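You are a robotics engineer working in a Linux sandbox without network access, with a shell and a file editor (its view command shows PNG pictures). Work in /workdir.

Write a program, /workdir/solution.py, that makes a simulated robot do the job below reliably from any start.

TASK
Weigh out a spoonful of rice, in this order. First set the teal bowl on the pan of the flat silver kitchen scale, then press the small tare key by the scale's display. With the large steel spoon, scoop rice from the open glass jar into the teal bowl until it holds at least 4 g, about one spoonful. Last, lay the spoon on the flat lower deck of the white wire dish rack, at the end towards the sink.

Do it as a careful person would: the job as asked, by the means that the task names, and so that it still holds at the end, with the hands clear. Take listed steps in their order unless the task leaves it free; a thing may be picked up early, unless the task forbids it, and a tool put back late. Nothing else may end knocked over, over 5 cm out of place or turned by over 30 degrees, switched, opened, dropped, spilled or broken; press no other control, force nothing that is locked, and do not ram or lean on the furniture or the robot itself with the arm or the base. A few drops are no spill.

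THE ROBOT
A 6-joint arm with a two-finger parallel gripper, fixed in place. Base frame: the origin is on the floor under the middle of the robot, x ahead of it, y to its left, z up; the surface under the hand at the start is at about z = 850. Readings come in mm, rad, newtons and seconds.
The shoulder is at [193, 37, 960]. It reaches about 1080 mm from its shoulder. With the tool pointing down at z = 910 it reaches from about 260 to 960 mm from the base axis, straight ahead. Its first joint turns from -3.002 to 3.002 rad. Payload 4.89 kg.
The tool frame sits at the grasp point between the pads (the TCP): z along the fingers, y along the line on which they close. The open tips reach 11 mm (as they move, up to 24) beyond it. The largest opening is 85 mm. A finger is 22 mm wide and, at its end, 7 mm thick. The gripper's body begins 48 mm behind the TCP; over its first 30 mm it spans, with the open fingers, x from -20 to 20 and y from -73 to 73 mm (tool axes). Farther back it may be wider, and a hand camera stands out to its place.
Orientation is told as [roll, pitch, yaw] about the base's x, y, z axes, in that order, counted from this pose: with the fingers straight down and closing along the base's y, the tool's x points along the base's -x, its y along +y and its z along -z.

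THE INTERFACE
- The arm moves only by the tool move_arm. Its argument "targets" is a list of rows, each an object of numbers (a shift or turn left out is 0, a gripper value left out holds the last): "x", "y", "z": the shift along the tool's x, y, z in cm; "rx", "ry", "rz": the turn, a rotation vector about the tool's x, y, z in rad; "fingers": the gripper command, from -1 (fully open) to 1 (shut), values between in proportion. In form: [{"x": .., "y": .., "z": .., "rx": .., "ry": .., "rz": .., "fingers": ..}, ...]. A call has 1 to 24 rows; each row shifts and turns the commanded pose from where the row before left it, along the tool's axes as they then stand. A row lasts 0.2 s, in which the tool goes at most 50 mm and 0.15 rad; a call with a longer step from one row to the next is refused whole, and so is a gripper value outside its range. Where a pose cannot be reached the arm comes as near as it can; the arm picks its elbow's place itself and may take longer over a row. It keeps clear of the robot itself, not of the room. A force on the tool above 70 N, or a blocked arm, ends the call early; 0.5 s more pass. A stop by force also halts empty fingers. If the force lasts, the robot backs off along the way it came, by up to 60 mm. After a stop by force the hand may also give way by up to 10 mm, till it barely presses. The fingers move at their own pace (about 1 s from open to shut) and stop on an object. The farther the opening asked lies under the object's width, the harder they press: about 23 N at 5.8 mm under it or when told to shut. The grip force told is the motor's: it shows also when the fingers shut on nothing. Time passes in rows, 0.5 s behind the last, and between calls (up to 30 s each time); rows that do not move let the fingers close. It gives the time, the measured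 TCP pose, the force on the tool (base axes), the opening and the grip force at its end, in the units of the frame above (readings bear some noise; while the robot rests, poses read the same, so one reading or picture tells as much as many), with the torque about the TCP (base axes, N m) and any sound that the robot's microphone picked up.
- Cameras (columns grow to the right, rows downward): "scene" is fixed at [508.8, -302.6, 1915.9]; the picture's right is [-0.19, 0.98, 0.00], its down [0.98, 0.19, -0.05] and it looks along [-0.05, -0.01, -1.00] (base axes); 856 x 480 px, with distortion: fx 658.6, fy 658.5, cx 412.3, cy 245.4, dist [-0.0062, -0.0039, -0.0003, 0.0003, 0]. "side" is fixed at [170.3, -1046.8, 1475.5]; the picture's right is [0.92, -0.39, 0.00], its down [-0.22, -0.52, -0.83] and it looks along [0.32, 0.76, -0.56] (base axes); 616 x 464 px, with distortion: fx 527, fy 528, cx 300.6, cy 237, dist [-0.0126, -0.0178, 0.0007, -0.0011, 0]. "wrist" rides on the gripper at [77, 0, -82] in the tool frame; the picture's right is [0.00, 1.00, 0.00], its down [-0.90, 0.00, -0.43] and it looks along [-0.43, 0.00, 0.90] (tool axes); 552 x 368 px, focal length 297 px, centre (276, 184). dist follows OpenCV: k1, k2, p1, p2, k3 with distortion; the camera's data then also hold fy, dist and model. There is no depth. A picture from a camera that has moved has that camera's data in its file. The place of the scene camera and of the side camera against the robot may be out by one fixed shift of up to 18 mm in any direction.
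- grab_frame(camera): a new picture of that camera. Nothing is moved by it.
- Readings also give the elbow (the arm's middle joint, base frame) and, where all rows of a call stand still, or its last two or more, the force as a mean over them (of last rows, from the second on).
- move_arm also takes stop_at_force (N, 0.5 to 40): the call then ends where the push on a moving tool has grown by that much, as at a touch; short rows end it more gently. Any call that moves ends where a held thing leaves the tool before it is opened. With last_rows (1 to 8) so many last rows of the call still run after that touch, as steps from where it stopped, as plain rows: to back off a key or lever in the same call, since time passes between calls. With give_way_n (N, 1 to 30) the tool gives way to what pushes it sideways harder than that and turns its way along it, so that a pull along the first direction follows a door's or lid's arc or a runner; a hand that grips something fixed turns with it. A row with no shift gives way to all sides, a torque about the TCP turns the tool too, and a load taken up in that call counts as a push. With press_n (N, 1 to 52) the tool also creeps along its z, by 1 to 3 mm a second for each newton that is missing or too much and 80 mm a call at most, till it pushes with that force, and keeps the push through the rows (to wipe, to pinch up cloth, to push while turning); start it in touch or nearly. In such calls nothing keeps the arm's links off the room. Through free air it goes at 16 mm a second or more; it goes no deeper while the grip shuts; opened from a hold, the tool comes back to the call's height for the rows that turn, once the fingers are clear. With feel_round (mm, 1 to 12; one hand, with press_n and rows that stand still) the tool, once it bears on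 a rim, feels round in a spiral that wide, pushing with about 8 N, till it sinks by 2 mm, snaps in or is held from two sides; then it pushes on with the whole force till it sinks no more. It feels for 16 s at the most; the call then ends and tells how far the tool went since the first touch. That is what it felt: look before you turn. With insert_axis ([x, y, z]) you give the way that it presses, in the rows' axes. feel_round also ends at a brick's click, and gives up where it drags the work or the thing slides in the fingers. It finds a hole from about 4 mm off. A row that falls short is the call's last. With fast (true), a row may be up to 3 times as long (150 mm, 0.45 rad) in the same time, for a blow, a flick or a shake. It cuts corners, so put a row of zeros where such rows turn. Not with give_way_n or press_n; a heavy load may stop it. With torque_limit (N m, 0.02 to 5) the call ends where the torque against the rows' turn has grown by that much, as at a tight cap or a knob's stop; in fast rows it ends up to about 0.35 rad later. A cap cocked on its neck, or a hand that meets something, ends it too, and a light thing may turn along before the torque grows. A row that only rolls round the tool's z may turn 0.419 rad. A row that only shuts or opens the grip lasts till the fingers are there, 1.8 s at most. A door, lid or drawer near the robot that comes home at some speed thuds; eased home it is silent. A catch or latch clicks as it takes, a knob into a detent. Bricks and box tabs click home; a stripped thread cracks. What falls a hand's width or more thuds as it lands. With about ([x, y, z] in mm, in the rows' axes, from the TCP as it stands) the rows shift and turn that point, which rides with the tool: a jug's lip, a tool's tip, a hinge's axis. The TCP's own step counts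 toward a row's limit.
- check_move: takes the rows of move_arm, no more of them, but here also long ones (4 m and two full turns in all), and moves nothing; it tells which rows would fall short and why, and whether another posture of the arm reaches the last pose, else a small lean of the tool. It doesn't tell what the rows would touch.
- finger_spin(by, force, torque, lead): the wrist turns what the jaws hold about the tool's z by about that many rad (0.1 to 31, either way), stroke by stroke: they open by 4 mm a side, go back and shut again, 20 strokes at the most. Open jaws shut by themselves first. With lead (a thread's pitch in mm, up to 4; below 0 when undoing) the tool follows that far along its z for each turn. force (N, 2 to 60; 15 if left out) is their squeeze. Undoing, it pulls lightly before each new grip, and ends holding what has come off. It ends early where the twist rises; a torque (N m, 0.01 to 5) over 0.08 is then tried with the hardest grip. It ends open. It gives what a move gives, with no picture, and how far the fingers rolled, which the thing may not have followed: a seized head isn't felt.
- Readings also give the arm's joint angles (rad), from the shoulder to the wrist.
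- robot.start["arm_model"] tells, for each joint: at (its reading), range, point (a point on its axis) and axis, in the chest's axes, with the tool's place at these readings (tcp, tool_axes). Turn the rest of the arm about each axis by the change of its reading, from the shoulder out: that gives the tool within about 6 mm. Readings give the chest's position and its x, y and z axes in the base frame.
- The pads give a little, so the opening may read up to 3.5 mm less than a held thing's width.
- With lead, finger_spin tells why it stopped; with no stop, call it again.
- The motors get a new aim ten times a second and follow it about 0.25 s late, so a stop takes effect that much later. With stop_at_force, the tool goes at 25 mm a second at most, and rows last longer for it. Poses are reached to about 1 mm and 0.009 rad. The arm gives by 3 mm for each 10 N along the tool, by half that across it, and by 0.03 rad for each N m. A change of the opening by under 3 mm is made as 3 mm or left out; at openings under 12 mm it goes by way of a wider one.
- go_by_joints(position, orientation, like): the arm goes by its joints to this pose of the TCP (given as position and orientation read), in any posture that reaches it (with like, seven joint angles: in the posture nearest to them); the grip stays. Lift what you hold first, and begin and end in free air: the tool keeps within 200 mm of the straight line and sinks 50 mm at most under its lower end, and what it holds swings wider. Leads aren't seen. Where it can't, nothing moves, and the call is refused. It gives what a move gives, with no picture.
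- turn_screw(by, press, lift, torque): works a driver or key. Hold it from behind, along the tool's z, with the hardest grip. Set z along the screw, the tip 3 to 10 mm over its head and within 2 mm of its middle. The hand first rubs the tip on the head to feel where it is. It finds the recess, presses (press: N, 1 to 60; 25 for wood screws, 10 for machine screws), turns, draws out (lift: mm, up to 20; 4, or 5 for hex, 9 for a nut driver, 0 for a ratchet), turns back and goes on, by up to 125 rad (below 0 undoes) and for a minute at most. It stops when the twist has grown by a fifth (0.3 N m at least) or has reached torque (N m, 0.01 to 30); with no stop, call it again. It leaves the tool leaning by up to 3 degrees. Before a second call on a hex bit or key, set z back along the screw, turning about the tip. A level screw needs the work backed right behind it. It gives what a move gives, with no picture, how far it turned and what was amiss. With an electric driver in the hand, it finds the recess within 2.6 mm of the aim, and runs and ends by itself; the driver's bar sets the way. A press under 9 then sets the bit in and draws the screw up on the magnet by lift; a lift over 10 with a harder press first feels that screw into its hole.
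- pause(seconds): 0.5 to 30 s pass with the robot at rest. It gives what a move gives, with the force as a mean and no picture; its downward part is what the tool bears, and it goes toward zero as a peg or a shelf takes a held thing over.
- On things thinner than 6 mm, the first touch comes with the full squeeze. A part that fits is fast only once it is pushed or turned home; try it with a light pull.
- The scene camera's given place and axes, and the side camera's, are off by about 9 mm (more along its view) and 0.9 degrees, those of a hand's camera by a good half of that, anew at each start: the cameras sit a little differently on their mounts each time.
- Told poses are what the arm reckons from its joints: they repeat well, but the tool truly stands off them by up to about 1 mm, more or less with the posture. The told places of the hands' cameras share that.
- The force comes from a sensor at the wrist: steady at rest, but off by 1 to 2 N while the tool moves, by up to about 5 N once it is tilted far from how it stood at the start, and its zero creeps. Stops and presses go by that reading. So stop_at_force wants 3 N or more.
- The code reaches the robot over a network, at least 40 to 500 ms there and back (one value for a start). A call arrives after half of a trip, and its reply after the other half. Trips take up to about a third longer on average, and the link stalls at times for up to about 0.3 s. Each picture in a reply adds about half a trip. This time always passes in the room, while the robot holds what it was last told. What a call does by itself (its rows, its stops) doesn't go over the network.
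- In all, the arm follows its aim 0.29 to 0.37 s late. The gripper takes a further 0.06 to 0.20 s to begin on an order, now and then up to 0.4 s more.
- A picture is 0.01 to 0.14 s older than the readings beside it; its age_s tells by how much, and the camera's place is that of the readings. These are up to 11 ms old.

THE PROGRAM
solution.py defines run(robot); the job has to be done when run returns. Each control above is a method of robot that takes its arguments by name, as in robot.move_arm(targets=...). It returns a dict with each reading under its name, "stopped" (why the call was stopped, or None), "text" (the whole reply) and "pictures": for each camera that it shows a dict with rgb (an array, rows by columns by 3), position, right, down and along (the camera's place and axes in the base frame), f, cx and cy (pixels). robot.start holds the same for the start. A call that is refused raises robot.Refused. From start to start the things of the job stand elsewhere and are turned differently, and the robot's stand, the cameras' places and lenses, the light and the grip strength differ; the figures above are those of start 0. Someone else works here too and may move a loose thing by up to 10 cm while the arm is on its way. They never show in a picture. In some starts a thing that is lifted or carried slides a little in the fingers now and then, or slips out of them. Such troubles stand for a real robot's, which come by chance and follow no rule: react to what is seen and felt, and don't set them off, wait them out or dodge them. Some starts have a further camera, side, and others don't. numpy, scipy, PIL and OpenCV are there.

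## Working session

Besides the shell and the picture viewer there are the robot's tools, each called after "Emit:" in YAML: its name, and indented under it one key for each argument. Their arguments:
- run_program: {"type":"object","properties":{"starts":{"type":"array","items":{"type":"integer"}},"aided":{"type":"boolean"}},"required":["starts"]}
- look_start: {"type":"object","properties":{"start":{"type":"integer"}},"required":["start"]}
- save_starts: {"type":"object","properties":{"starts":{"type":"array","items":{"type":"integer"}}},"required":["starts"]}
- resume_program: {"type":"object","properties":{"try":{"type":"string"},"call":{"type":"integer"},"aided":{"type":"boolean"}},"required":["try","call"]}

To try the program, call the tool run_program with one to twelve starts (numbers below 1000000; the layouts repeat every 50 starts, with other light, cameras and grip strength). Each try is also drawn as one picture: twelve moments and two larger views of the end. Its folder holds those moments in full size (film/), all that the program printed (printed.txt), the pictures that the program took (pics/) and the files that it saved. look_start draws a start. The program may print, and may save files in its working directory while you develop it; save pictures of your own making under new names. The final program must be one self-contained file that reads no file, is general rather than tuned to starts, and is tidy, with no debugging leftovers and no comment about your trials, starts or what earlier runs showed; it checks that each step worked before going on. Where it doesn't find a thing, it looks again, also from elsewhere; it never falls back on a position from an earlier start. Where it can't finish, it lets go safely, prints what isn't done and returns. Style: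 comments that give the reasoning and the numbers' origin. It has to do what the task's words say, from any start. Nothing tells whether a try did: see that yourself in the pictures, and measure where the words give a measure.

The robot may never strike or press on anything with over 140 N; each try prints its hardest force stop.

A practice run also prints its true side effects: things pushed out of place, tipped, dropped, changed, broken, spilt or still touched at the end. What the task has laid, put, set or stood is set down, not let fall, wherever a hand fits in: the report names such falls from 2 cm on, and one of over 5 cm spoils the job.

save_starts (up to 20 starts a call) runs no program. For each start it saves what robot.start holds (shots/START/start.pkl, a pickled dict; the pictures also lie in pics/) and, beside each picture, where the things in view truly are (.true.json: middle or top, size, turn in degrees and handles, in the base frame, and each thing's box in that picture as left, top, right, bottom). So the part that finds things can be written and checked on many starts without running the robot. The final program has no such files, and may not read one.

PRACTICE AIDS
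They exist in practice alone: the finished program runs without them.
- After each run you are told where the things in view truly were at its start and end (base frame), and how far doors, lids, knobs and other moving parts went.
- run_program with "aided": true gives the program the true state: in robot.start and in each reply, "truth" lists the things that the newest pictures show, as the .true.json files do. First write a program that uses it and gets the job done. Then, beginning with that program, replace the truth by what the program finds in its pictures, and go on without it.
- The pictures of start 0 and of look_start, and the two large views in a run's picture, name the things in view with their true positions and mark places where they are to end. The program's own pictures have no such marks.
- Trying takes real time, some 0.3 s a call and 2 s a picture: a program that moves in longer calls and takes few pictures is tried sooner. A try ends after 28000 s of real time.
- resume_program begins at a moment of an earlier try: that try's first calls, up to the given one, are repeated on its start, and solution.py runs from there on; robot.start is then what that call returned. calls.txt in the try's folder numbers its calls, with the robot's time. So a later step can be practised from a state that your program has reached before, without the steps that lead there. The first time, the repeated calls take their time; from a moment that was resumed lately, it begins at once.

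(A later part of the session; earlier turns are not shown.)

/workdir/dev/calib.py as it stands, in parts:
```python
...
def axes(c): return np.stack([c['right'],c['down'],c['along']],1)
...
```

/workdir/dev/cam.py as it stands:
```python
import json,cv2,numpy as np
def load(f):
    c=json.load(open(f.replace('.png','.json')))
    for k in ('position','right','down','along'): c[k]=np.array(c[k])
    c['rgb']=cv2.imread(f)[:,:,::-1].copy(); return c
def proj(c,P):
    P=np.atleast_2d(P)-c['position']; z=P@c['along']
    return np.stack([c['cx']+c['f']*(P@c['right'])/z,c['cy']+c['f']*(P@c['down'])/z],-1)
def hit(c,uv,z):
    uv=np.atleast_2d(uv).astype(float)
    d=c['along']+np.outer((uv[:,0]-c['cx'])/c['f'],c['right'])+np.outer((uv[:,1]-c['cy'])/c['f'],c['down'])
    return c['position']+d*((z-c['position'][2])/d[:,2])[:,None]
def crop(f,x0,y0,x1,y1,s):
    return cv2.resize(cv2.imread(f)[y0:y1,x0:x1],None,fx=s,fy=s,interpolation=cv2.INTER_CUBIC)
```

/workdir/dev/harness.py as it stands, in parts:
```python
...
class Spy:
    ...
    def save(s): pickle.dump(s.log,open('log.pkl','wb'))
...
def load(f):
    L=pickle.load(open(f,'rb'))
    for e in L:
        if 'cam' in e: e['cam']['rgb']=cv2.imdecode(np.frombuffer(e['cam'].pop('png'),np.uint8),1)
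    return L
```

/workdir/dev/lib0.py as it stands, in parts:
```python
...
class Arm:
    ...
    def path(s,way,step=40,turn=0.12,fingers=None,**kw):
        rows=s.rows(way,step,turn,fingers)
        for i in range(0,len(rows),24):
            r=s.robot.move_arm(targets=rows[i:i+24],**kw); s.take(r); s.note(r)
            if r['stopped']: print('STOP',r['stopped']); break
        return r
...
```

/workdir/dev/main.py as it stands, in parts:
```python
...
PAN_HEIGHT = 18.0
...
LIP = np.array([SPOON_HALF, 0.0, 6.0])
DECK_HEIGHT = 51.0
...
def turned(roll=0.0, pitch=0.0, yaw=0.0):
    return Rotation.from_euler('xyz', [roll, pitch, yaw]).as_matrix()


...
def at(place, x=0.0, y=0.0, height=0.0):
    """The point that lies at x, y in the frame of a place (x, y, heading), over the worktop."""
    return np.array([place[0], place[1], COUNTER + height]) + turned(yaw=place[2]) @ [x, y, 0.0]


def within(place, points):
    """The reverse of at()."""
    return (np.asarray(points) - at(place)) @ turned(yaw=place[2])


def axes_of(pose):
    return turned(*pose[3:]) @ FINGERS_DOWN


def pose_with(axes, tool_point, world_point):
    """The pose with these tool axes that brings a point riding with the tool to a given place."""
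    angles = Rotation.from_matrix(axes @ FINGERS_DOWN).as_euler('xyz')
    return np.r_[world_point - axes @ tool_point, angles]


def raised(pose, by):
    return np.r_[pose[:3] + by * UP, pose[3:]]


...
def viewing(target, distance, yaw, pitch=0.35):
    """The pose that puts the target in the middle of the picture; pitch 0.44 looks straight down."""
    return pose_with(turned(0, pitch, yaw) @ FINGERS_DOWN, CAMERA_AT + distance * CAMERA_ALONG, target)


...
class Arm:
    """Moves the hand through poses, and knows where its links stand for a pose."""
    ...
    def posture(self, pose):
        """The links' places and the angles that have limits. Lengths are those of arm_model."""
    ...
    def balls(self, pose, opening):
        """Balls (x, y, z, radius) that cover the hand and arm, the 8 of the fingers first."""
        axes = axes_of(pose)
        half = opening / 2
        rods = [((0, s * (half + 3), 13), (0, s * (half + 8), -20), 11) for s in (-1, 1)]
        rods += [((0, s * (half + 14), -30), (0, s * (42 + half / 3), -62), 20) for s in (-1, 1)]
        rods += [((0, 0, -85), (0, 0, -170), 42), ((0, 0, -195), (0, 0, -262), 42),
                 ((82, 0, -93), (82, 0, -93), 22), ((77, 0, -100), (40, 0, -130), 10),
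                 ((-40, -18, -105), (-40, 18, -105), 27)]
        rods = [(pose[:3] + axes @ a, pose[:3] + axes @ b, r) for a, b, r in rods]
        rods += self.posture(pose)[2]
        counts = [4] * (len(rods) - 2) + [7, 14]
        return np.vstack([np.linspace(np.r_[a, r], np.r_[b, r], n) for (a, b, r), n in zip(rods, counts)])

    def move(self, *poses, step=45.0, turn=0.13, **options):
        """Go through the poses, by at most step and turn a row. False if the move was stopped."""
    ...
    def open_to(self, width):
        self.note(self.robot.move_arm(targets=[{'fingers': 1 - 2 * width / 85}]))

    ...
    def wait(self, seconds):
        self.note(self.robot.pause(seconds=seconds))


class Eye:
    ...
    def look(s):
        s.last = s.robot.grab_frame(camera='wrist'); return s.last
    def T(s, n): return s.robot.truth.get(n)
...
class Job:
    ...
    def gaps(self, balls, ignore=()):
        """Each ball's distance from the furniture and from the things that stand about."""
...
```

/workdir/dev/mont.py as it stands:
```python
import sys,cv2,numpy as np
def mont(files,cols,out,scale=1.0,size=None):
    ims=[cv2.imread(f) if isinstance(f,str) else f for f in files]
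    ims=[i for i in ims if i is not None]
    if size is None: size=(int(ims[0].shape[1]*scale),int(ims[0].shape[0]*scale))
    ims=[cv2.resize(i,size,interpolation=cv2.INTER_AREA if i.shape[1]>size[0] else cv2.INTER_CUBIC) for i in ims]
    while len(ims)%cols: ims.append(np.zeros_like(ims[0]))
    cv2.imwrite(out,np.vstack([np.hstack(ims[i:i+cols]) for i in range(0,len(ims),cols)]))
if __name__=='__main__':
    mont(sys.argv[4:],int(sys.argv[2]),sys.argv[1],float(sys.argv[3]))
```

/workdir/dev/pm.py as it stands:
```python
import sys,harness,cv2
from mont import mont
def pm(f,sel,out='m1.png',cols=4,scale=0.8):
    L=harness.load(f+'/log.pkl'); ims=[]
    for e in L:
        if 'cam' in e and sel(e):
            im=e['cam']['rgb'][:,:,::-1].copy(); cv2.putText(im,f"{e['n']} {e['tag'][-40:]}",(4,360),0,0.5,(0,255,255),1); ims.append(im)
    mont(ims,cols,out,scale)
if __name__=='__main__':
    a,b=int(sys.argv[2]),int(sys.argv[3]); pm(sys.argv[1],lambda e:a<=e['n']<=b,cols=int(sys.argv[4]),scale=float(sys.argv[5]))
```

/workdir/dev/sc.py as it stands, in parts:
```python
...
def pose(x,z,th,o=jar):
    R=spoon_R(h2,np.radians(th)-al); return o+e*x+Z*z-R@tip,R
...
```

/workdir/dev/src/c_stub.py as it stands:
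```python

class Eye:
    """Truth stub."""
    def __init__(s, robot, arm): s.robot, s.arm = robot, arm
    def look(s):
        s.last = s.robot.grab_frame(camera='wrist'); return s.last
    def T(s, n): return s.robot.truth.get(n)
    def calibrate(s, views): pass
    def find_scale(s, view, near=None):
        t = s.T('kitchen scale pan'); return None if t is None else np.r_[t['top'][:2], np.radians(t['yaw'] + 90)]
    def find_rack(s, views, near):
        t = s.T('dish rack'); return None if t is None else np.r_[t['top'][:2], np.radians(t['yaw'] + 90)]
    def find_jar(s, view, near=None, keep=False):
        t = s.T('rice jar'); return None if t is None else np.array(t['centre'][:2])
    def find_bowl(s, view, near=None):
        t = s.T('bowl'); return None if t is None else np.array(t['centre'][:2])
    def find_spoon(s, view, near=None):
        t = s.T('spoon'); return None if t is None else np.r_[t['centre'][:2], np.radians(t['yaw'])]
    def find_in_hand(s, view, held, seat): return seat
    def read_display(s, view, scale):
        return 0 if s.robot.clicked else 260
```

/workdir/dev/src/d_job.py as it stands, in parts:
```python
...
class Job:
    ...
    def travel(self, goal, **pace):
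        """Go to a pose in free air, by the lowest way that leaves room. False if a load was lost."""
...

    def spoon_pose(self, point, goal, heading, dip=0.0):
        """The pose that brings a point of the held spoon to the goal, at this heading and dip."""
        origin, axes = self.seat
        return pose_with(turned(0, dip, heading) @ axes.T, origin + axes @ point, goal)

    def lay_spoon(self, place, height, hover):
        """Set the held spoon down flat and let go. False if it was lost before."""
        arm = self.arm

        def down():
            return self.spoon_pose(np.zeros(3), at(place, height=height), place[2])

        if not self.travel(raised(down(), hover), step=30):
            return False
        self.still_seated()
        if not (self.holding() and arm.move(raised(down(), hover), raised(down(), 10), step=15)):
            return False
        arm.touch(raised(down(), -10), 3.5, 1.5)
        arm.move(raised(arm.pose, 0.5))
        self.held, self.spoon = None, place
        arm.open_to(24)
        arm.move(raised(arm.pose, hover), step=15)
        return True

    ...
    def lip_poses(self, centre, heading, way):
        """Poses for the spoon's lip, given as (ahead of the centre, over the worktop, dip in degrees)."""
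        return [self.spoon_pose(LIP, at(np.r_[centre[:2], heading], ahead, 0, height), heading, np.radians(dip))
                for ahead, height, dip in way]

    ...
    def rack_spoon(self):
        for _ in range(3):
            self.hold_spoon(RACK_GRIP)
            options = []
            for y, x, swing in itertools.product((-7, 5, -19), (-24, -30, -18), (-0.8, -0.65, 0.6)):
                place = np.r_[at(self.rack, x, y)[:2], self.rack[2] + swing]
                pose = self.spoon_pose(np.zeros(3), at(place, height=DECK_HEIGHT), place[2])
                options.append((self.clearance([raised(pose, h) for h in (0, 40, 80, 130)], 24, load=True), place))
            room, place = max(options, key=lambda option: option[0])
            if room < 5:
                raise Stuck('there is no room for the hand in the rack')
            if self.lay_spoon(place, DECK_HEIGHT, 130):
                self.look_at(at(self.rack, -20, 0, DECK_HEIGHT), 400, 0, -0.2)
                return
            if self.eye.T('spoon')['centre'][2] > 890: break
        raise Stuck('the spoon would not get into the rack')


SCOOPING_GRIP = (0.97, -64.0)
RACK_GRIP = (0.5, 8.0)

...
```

View /workdir/dev/m1.png

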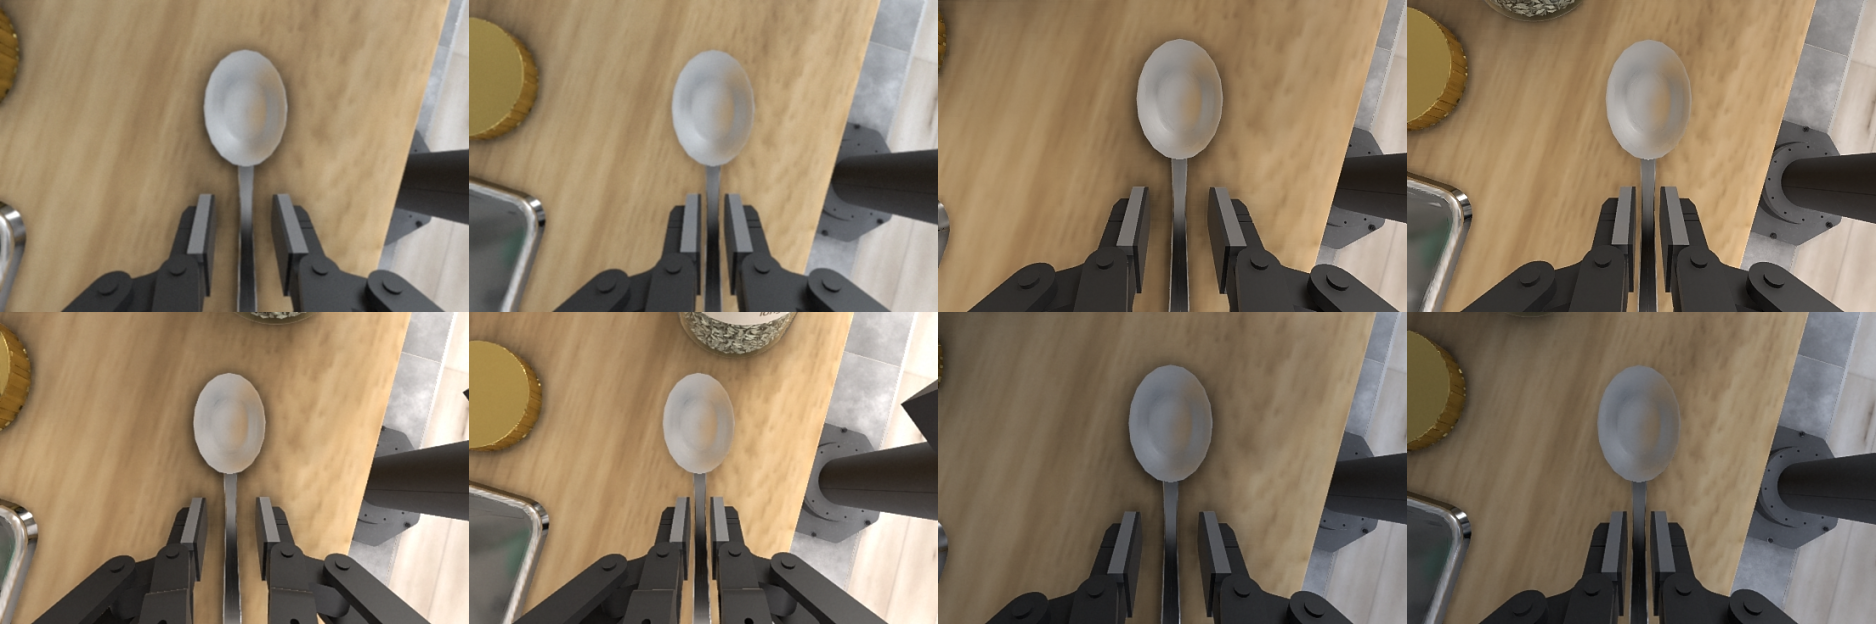

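```bash
cd /workdir && tail -4 runs/014_start4/calls.txt && cp solution.py dev/sol_aided.py && cat > solution.py <<'EOF'
import sys
sys.path.insert(0,'/workdir/dev')
import main,harness
from main import *
def test(robot):
    st=dict(robot.start); import pickle
    s0=pickle.load(open('/workdir/shots/4/start.pkl','rb')); robot.start=dict(s0,**{k:v for k,v in robot.robot_pose.items()})
    arm=Arm(robot)
    def rel():
        s=robot.truth['spoon']; print(arm.reply['time_s'],arm.opening,arm.reply['gripper_force'],(axes_of(arm.pose).T@(s['centre']-arm.pose[:3])).round(1),s['tilt'],round(s['yaw']-np.degrees(arm.pose[5]))%360,s['foot_top_z']); robot.grab_frame(camera='wrist')
    for i in range(3): arm.wait(4); rel()
    a=raised(arm.pose,170); arm.move(a,step=30); rel()
    for i in range(2):
        b=a.copy(); b[5]+=0.5; b[1]-=60; arm.move(b,step=30); rel(); arm.move(a,step=30); rel()
def run(robot):
    s=harness.Spy(robot); s.robot_pose=robot.pause(seconds=0.5); test(s); s.save()
EOF
```

```text
87 147.3 s move_arm
88 149.0 s move_arm
89 149.2 s grab_frame
90 154.2 s move_arm
```

Emit:
resume_program:
  try: "014_start4"
  call: 88
  aided: true

```text
start 4: the program ran to its end; ended at 176 s after 17 calls; force stops 0; side effects: spoon was dropped, not set down; spoon was let fall 21 cm into its place; picture: runs/015_start4/film.png
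truly, at the start (base frame, mm): bowl middle [591.0, -130.0, 880.0], turned -118.0 degrees; kitchen scale pan top [218.0, -536.0, 868.0], turned -140.0 degrees; kitchen scale tare button middle [109.0, -491.0, 869.0], slid to -0.0 (shut 0.0, open 2.0); spoon middle [431.0, -229.0, 853.0], turned -140.0 degrees; rice jar middle [321.0, -369.0, 924.0], turned 175.0 degrees; dish rack top [597.0, -603.0, 901.0], turned -140.0 degrees; hob power key middle [96.0, -622.0, 856.0], slid to -0.0 (shut 0.0, open 2.0); back ring key middle [54.0, -657.0, 856.0], slid to -0.0 (shut 0.0, open 2.0); kitchen scale middle [206.0, -522.0, 859.0], turned -140.0 degrees; front ring key middle [12.0, -692.0, 856.0], slid to -0.0 (shut 0.0, open 2.0); hob minus key middle [-30.0, -727.0, 856.0], slid to -0.0 (shut 0.0, open 2.0); hob plus key middle [-72.0, -763.0, 856.0], slid to -0.0 (shut 0.0, open 2.0)
truly, at the end (base frame, mm): bowl middle [219.0, -536.0, 898.0], turned -120.0 degrees; kitchen scale pan top [218.0, -536.0, 868.0], turned -140.0 degrees; kitchen scale tare button middle [109.0, -491.0, 869.0], slid to -0.0 (shut 0.0, open 2.0); spoon middle [397.0, -294.0, 853.0], turned -86.0 degrees; rice jar middle [321.0, -369.0, 924.0], turned 175.0 degrees; dish rack top [597.0, -603.0, 901.0], turned -140.0 degrees; lid middle [514.0, -408.0, 858.0], turned 130.0 degrees; kitchen scale middle [206.0, -522.0, 859.0], turned -140.0 degrees; dish rack middle [540.0, -690.0, 988.0], turned -140.0 degrees
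truly, parts that move: kitchen scale tare button slides from 0 (shut) to 2 (open) mm: -0 at the start, -0 to 1.6 on the way, -0 at the end; hob power key slides from 0 (shut) to 2 (open) mm: -0 at the start, -0 to -0 on the way, -0 at the end; back ring key slides from 0 (shut) to 2 (open) mm: -0 at the start, -0 to -0 on the way, -0 at the end; front ring key slides from 0 (shut) to 2 (open) mm: -0 at the start, -0 to -0 on the way, -0 at the end; hob minus key slides from 0 (shut) to 2 (open) mm: -0 at the start, -0 to -0 on the way, -0 at the end; hob plus key slides from 0 (shut) to 2 (open) mm: -0 at the start, -0 to -0 on the way, -0 at the end; tap spout turns from -28 (shut) to 28 (open) degrees: 0 at the start, 0 to 0 on the way, 0 at the end
155.0 12.2 43.5 [-17.1   0.4  17.7] 0 180 [890.0, 896.0]
160.1 12.2 43.8 [-17.1   0.4  17.7] 0 180 [890.0, 896.0]
165.3 12.2 43.9 [-17.1   0.4  17.7] 0 180 [890.0, 896.0]
167.8 12.2 43.6 [-17.7   0.4  19.3] 2 180 [1055.0, 1069.0]
169.8 12.2 43.2 [-17.2   0.4  18.7] 3 180 [1054.0, 1069.0]
171.9 12.2 44.3 [-17.6   0.   18.9] 2 180 [1055.0, 1068.0]
174.0 11.2 43.4 [-17.7   1.1  19. ] 9 181 [1044.0, 1079.0]
HEARD thud test/move 15
STOP 15 test/move stopped in row 1: the held thing left the tool; the commanded pose is now the measured one
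175.2 0.0 35.8 [-116.8   36.1  202. ] 0 190 [850.0, 856.0]
```

```bash
cd /workdir/dev && cat > rel.py <<'EOF'
import sys,numpy as np,harness,main as M
def rel(f):
    L=harness.load(f+'/log.pkl'); out=[]; last=None; prev={}
    for e in L:
        if 'position' not in e: continue
        pose=np.r_[e['position'],e['orientation']]; R=M.axes_of(pose)
        for n in ('bowl','spoon','rice jar','lid','kitchen scale pan'):
            t=e['truth'].get(n)
            if not t: continue
            c=np.array(t.get('centre',t.get('top'))); r=R.T@(c-pose[:3])
            held=2.5<e['opening']<14 and n==('bowl' if e['tag'].startswith('set_bowl') else 'spoon')
            if held:
                k=(n,tuple(r.round()))
                if last is None or last[0]!=n or np.abs(r-last[1]).max()>1.2: out.append(f"{e['n']}:{n[0]}{r.round(1).tolist()}t{t['tilt']}o{e['opening']}"); last=(n,r)
            elif n in prev and np.linalg.norm(c-prev[n])>4: out.append(f"{e['n']}:MOVED {n} {(c-prev[n]).round().tolist()} {e['tag'][-30:]}")
            prev[n]=c
        if not 2.5<e['opening']<14: last=None
    print(f,max(e.get('gripper_force',0) for e in L),' '.join(out))
for f in sys.argv[1:]: rel(f)
EOF
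python3 rel.py ../runs/013* ../runs/014*; python3 pm.py ../runs/015_start4 0 99 4 0.85
```

```text
../runs/013_start0 23.5 23:b[0.5, 53.3, 39.5]t0o6.4 50:MOVED spoon [65.0, -6.0, 0.0] owl/hold_spoon/take_spoon/move 63:s[-24.6, -0.0, 17.1]t0o12.0 83:s[27.1, 0.2, 75.5]t0o12.0 116:s[-5.4, 0.0, 24.4]t0o12.0 121:MOVED spoon [-30.0, -11.0, -130.0] rack_spoon/lay_spoon/move
../runs/013_start1 44.4 23:b[-0.2, 53.9, 40.6]t0o6.1 54:s[28.1, 1.0, 75.8]t0o11.9 57:s[27.2, 0.3, 74.5]t70o11.9 61:s[28.1, 0.8, 75.8]t0o11.9 65:s[27.0, 0.2, 74.4]t65o11.9 73:s[27.9, 0.5, 76.0]t0o11.9 87:s[-5.3, -0.1, 24.1]t0o11.9 92:MOVED spoon [-29.0, -20.0, -128.0] rack_spoon/lay_spoon/move
../runs/014_start2 41.2 23:b[0.7, 53.4, 39.8]t0o6.1 26:b[0.6, 53.5, 44.0]t3o4.0 54:s[4.4, 0.1, 25.2]t0o12.0 60:s[5.8, -0.1, 26.0]t0o12.0 73:s[28.0, -0.8, 75.3]t0o12.0 76:s[25.1, -0.1, 76.2]t73o12.0 80:s[26.3, 0.1, 77.3]t2o12.0 84:s[22.5, 0.5, 79.0]t71o12.0 88:s[22.6, -0.7, 79.8]t35o12.0 92:s[24.5, -0.2, 79.3]t4o12.0 93:s[28.2, 0.3, 76.1]t0o12.0 106:s[-16.2, -0.6, 17.8]t0o12.0 109:MOVED spoon [196.0, -323.0, 12.0] ck_spoon/lay_spoon/travel/move
../runs/014_start3 27.4 18:MOVED bowl [-50.0, -29.0, 0.0] take_bowl/close_in/travel/move 20:MOVED bowl [-32.0, -18.0, 0.0] take_bowl/close_in/travel/move 27:b[0.6, 53.3, 40.4]t0o6.3 58:s[27.6, 0.1, 75.1]t0o12.0 92:s[-17.5, -0.5, 17.7]t0o12.0
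../runs/014_start4 44.5 23:b[-1.0, 53.3, 40.3]t0o6.1 54:s[27.7, 0.2, 75.4]t0o12.2 57:s[23.9, 0.4, 78.2]t74o12.2 74:s[27.5, -0.8, 76.3]t0o12.2 87:s[-16.5, 0.0, 18.5]t0o12.2 90:MOVED spoon [151.0, -317.0, 11.0] ck_spoon/lay_spoon/travel/move
../runs/014_start5 35.1 23:b[-1.7, 53.4, 40.8]t0o5.2 27:b[-1.0, 53.2, 42.1]t2o4.0 54:s[27.3, 0.3, 75.5]t0o12.0 55:s[27.4, 0.5, 74.3]t0o12.0 69:s[23.0, -0.2, 77.5]t33o12.0 71:s[18.2, -0.1, 80.5]t9o12.0 73:s[23.2, -0.3, 78.0]t4o12.0 74:s[27.2, 0.7, 75.1]t0o12.0 87:s[-16.3, -0.5, 18.6]t0o12.0 90:MOVED spoon [131.0, -252.0, 62.0] ck_spoon/lay_spoon/travel/move
```

View /workdir/dev/m1.png

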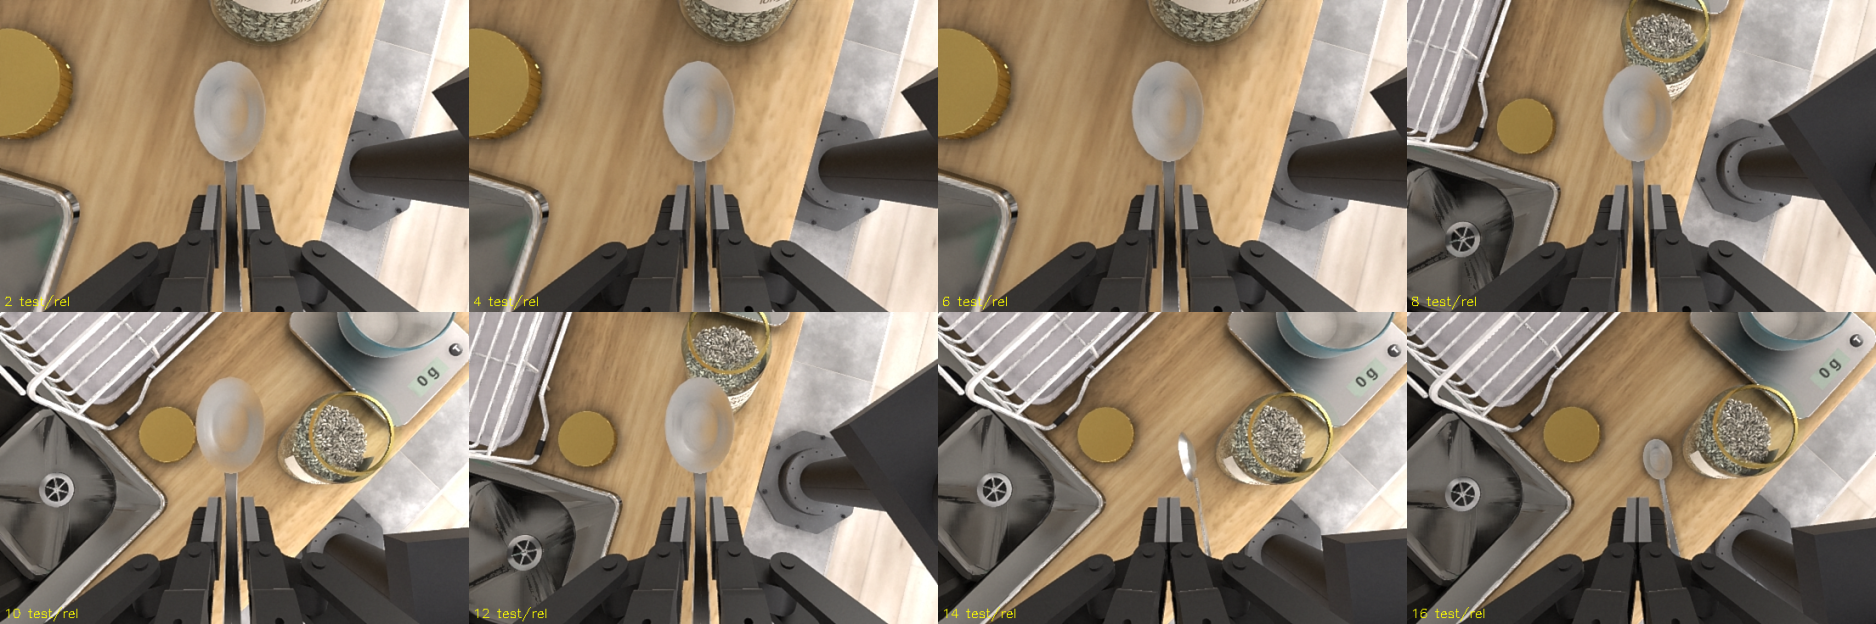

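```bash
cd /workdir && cat > solution.py <<'EOF'
import sys
sys.path.insert(0,'/workdir/dev')
import main,harness,pickle
from main import *
def run(robot):
    arm=Arm(robot); c=robot.start['pictures']['side']; out=[]
    arm.open_to(12)
    arm.move(np.r_[300,-450,1230,0,0,-1.0])
    mid=c['position']+c['along']*430
    for k,(xa) in enumerate((c['right'],-c['right'],-c['along']*0+np.cross(c['right'],c['down']))):
        z=c['down']; A=np.stack([xa,np.cross(z,xa),z],1)
        pose=pose_with(A,np.array([0,0,-90.]),mid)
        print(arm.posture(pose)[:2],pose.round(2))
        if k==2 or not arm.posture(pose)[1]: continue
        arm.move(pose); out.append((arm.pose,robot.grab_frame(camera='side')['pictures']['side']))
    z=c['down']; xa=-c['along']; A=np.stack([xa,np.cross(z,xa),z],1)
    for s in (1,-1):
        xa=s*c['along']; A=np.stack([xa,np.cross(z,xa),z],1); pose=pose_with(A,np.array([0,0,-90.]),mid)
        print(arm.posture(pose)[:2])
        if arm.posture(pose)[1]: arm.move(pose); out.append((arm.pose,robot.grab_frame(camera='side')['pictures']['side']))
    pickle.dump(out,open('hand.pkl','wb'))
EOF
cd dev && python3 -c "
import pickle,main as M,numpy as np
class R: start=pickle.load(open('/workdir/shots/0/start.pkl','rb'))
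job=M.Job(R); c=R.start['pictures']['side']; job.rack=np.r_[703,-566,np.radians(-39)]
mid=c['position']+c['along']*430; z=c['down']; print(M.within(job.rack,mid))
for xa in (c['right'],-c['right'],c['along'],-c['along']):
    A=np.stack([xa,np.cross(z,xa),z],1); pose=M.pose_with(A,np.array([0,0,-90.]),mid); print(job.arm.posture(pose)[:2],job.gaps(job.arm.balls(pose,12)).min())
"
```

```text
[-210.63974047 -367.01842123  384.313     ]
(np.float64(-3.453654802674009), np.True_) 75.76031800888809
(np.float64(-0.3120621490842157), np.True_) 75.76031800888809
(np.float64(-1.8828215437470146), np.True_) 77.27328324484225
(np.float64(1.2587711098427787), np.True_) 77.27328324484225
```

Emit:
run_program:
  starts: [0]

```text
start 0: the program ran to its end; ended at 20 s after 12 calls; force stops 0; side effects: none; picture: runs/016_start0/film.png
truly, at the start (base frame, mm): bowl middle [608.0, -102.0, 880.0], turned -50.0 degrees; kitchen scale pan top [317.0, -572.0, 868.0], turned -129.0 degrees; kitchen scale tare button middle [202.0, -549.0, 869.0], slid to -0.0 (shut 0.0, open 2.0); spoon middle [417.0, -266.0, 853.0], turned 67.0 degrees; rice jar middle [458.0, -431.0, 924.0], turned 37.0 degrees; dish rack top [703.0, -566.0, 901.0], turned -129.0 degrees; kitchen scale middle [303.0, -561.0, 859.0], turned -129.0 degrees
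truly, at the end (base frame, mm): bowl middle [608.0, -102.0, 880.0], turned -50.0 degrees; kitchen scale pan top [317.0, -572.0, 868.0], turned -129.0 degrees; kitchen scale tare button middle [202.0, -549.0, 869.0], slid to -0.0 (shut 0.0, open 2.0); spoon middle [417.0, -266.0, 853.0], turned 67.0 degrees; rice jar middle [458.0, -431.0, 924.0], turned 37.0 degrees; dish rack top [703.0, -566.0, 901.0], turned -129.0 degrees; hob power key middle [215.0, -680.0, 856.0], slid to -0.0 (shut 0.0, open 2.0); back ring key middle [180.0, -722.0, 856.0], slid to -0.0 (shut 0.0, open 2.0); front ring key middle [145.0, -765.0, 856.0], slid to -0.0 (shut 0.0, open 2.0); kitchen scale middle [303.0, -561.0, 859.0], turned -129.0 degrees
truly, parts that move: kitchen scale tare button slides from 0 (shut) to 2 (open) mm: -0 at the start, -0 to -0 on the way, -0 at the end; hob power key slides from 0 (shut) to 2 (open) mm: -0 at the start, -0 to -0 on the way, -0 at the end; back ring key slides from 0 (shut) to 2 (open) mm: -0 at the start, -0 to -0 on the way, -0 at the end; front ring key slides from 0 (shut) to 2 (open) mm: -0 at the start, -0 to -0 on the way, -0 at the end
(np.float64(-3.453654802674009), np.True_) [ 2.8876e+02 -7.6520e+02  1.1598e+03  6.0000e-01  0.0000e+00  2.7400e+00]
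(np.float64(-0.3120621490842157), np.True_) [ 2.8876e+02 -7.6520e+02  1.1598e+03 -6.0000e-01 -0.0000e+00 -4.0000e-01]
(np.float64(-1.8828583912201173), np.True_) [ 2.8876e+02 -7.6520e+02  1.1598e+03  0.0000e+00 -6.0000e-01 -1.9700e+00]
(np.float64(-1.8828215437470146), np.True_)
(np.float64(1.2587711098427787), np.True_)
```

```bash
cd /workdir/dev && python3 - <<'EOF'
import pickle,main as M,numpy as np,cv2
from cam import proj
class R: start=pickle.load(open('/workdir/shots/0/start.pkl','rb'))
arm=M.Arm(R); ims=[]
for pose,c in pickle.load(open('../runs/016_start0/hand.pkl','rb')):
    s=2.6; im=cv2.resize(c['rgb'][:,:,::-1],None,fx=s,fy=s,interpolation=cv2.INTER_CUBIC); im=np.clip((im/255.)**0.6*255,0,255).astype(np.uint8)
    for b in arm.balls(pose,12)[:36]:
        z=(b[:3]-c['position'])@c['along']; uv=(proj(c,b[:3])[0]+0.5)*s
        cv2.circle(im,(int(uv[0]),int(uv[1])),int(b[3]*c['f']/z*s),(0,0,255),1)
    ims.append(im[200:1080,430:1130])
cv2.imwrite('m1.png',np.hstack([ims[0],ims[1],ims[3]]))
EOF
```

```text
(no output)
```

View /workdir/dev/m1.png

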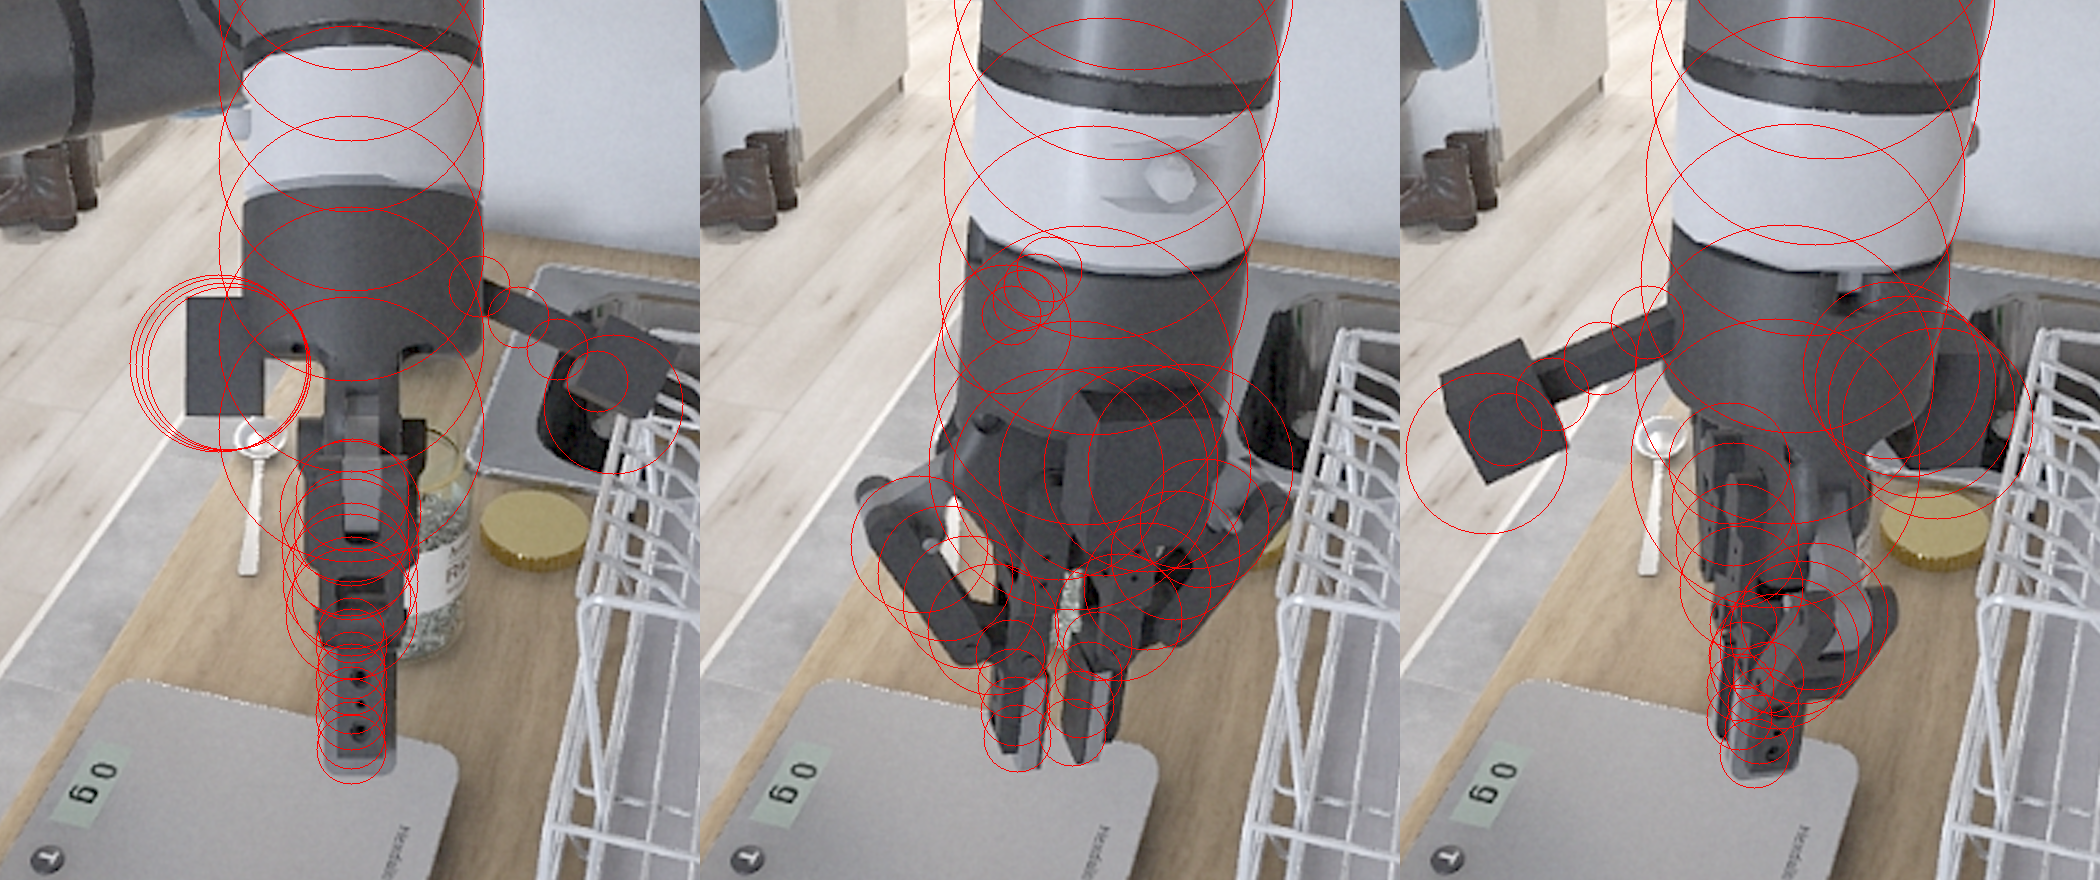

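```bash
cd /workdir/dev/src && python3 - <<'EOF'
s=open('b_arm.py').read()
a=s.index("        rods += [((0, s * (half + 14)"); b=s.index("        rods = [(pose[:3] + axes @ a")
s=s[:a]+'''        rods += [((0, s * (half + 14), -28), (0, s * (46 + half / 3), -68), 19) for s in (-1, 1)]
        rods += [((0, -22, -85), (0, 22, -85), 24), ((0, 0, -125), (0, 0, -175), 41),       # body
                 ((0, 0, -200), (0, 0, -265), 41), ((81, 0, -100), (81, 0, -100), 22),      # camera
                 ((70, 0, -108), (40, 0, -125), 8)]
        rods += [((-47, -14, z), (-47, 14, z), 12) for z in (-96, -116)]                    # box
'''+s[b:]
open('b_arm.py','w').write(s)
EOF
cat a_head.py b_arm.py c_stub.py d_job.py > ../main.py && cd .. && cat > rackopt4.py <<'EOF'
from rackopt3 import *
import sys
for g in map(float,sys.argv[1:]):
  for name,bd in [('neg',[(-1.1,-0.3),(g,g+1e-6),(-0.2,0.9),(0,1e-6),(-55,20),(-60,55)]),('neg roll',[(-1.1,-0.3),(g,g+1e-6),(-0.2,0.9),(-0.3,0.3),(-55,20),(-60,55)]),('pos',[(0.3,1.1),(g,g+1e-6),(-0.2,0.9),(0,1e-6),(-55,20),(-60,55)])]:
    r=differential_evolution(ev,bd,maxiter=25,popsize=8,seed=1,polish=False); print(name,r.x.round(2),round(r.fun,1),flush=True)
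EOF
(python3 rackopt4.py -20 -35 > o1.txt & python3 rackopt4.py -50 -64 > o2.txt; wait); cat o1.txt o2.txt
```

```text
neg [ -0.8  -20.     0.36   0.   -26.23  -5.57] -18.9
neg roll [ -0.91 -20.     0.22   0.18 -23.59   4.15] -23.0
pos [  0.7  -20.     0.26   0.   -31.09  16.32] -17.5
neg [ -0.79 -35.     0.26   0.   -27.3   -3.46] -15.2
neg roll [ -0.95 -35.     0.07   0.25 -17.7    5.79] -21.9
pos [  0.77 -35.     0.25   0.   -25.29  16.31] -16.6
neg [ -0.75 -50.     0.08   0.   -33.06 -13.57] -14.2
neg roll [-1.000e+00 -5.000e+01  3.000e-02  2.600e-01 -1.312e+01  4.000e+00] -19.8
pos [  0.78 -50.     0.13   0.   -28.15  16.96] -15.5
neg [-7.200e-01 -6.400e+01  4.000e-02  0.000e+00 -2.576e+01 -1.529e+01] -14.1
neg roll [-9.50e-01 -6.40e+01 -6.00e-02  2.60e-01 -1.27e+01  4.92e+00] -16.9
pos [  0.76 -64.     0.08   0.   -23.    19.28] -15.1
```

```bash
cd /workdir/dev/src && python3 - <<'EOF'
s=open('d_job.py').read()
s=s.replace("RACK_GRIP = (0.5, 8.0)","RACK_GRIP = (0.1, -45.0)")
s=s.replace("def spoon_pose(self, point, goal, heading, dip=0.0):","def spoon_pose(self, point, goal, heading, dip=0.0, roll=0.0):").replace("turned(0, dip, heading) @ axes.T","turned(roll, dip, heading) @ axes.T")
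s=s.replace("def lay_spoon(self, place, height, hover):","def lay_spoon(self, place, height, hover, roll=0.0):").replace("at(place, height=height), place[2])","at(place, height=height), place[2], 0, roll)")
s=s.replace("itertools.product((-7, 5, -19), (-24, -30, -18), (-0.8, -0.65, 0.6))","itertools.product((4, -4, 12), (-16, -23, -9), (-0.95, -0.8))")
s=s.replace("at(place, height=DECK_HEIGHT), place[2])","at(place, height=DECK_HEIGHT), place[2], 0, 0.2)")
s=s.replace("if self.lay_spoon(place, DECK_HEIGHT, 130):","print('rack room',round(room))\n            if self.lay_spoon(place, DECK_HEIGHT + 4, 150, 0.2):")
open('d_job.py','w').write(s)
EOF
cat a_head.py b_arm.py c_stub.py d_job.py > ../main.py
cat > /workdir/solution.py <<'EOF'
import sys
sys.path.insert(0,'/workdir/dev')
import main,harness
from main import *
def rehearse(self):
    arm=self.arm; h=self.rack[2]-np.pi/2
    for k in range(3):
        for way,c,st in (([(5,190,70)],self.jar,30),([(27,190,10)],self.jar,8),([(10,190,0)],self.bowl,15),([(0,170,90)],self.bowl,8)):
            if not self.travel(self.lip_poses(c,h,way)[0],step=st): return
            if k==0: self.eye.look()
        self.travel(viewing(at(self.scale,-40,0,PAN_HEIGHT),330,h+np.pi,0.35)); self.eye.look()
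    self.travel(self.spoon_pose(LIP,at(self.rack,-360,30,100),h,0.5)); self.eye.look()
main.Job.rehearse=rehearse
def run(robot): harness.go(robot,main.run)
EOF
```

```text
(no output)
```

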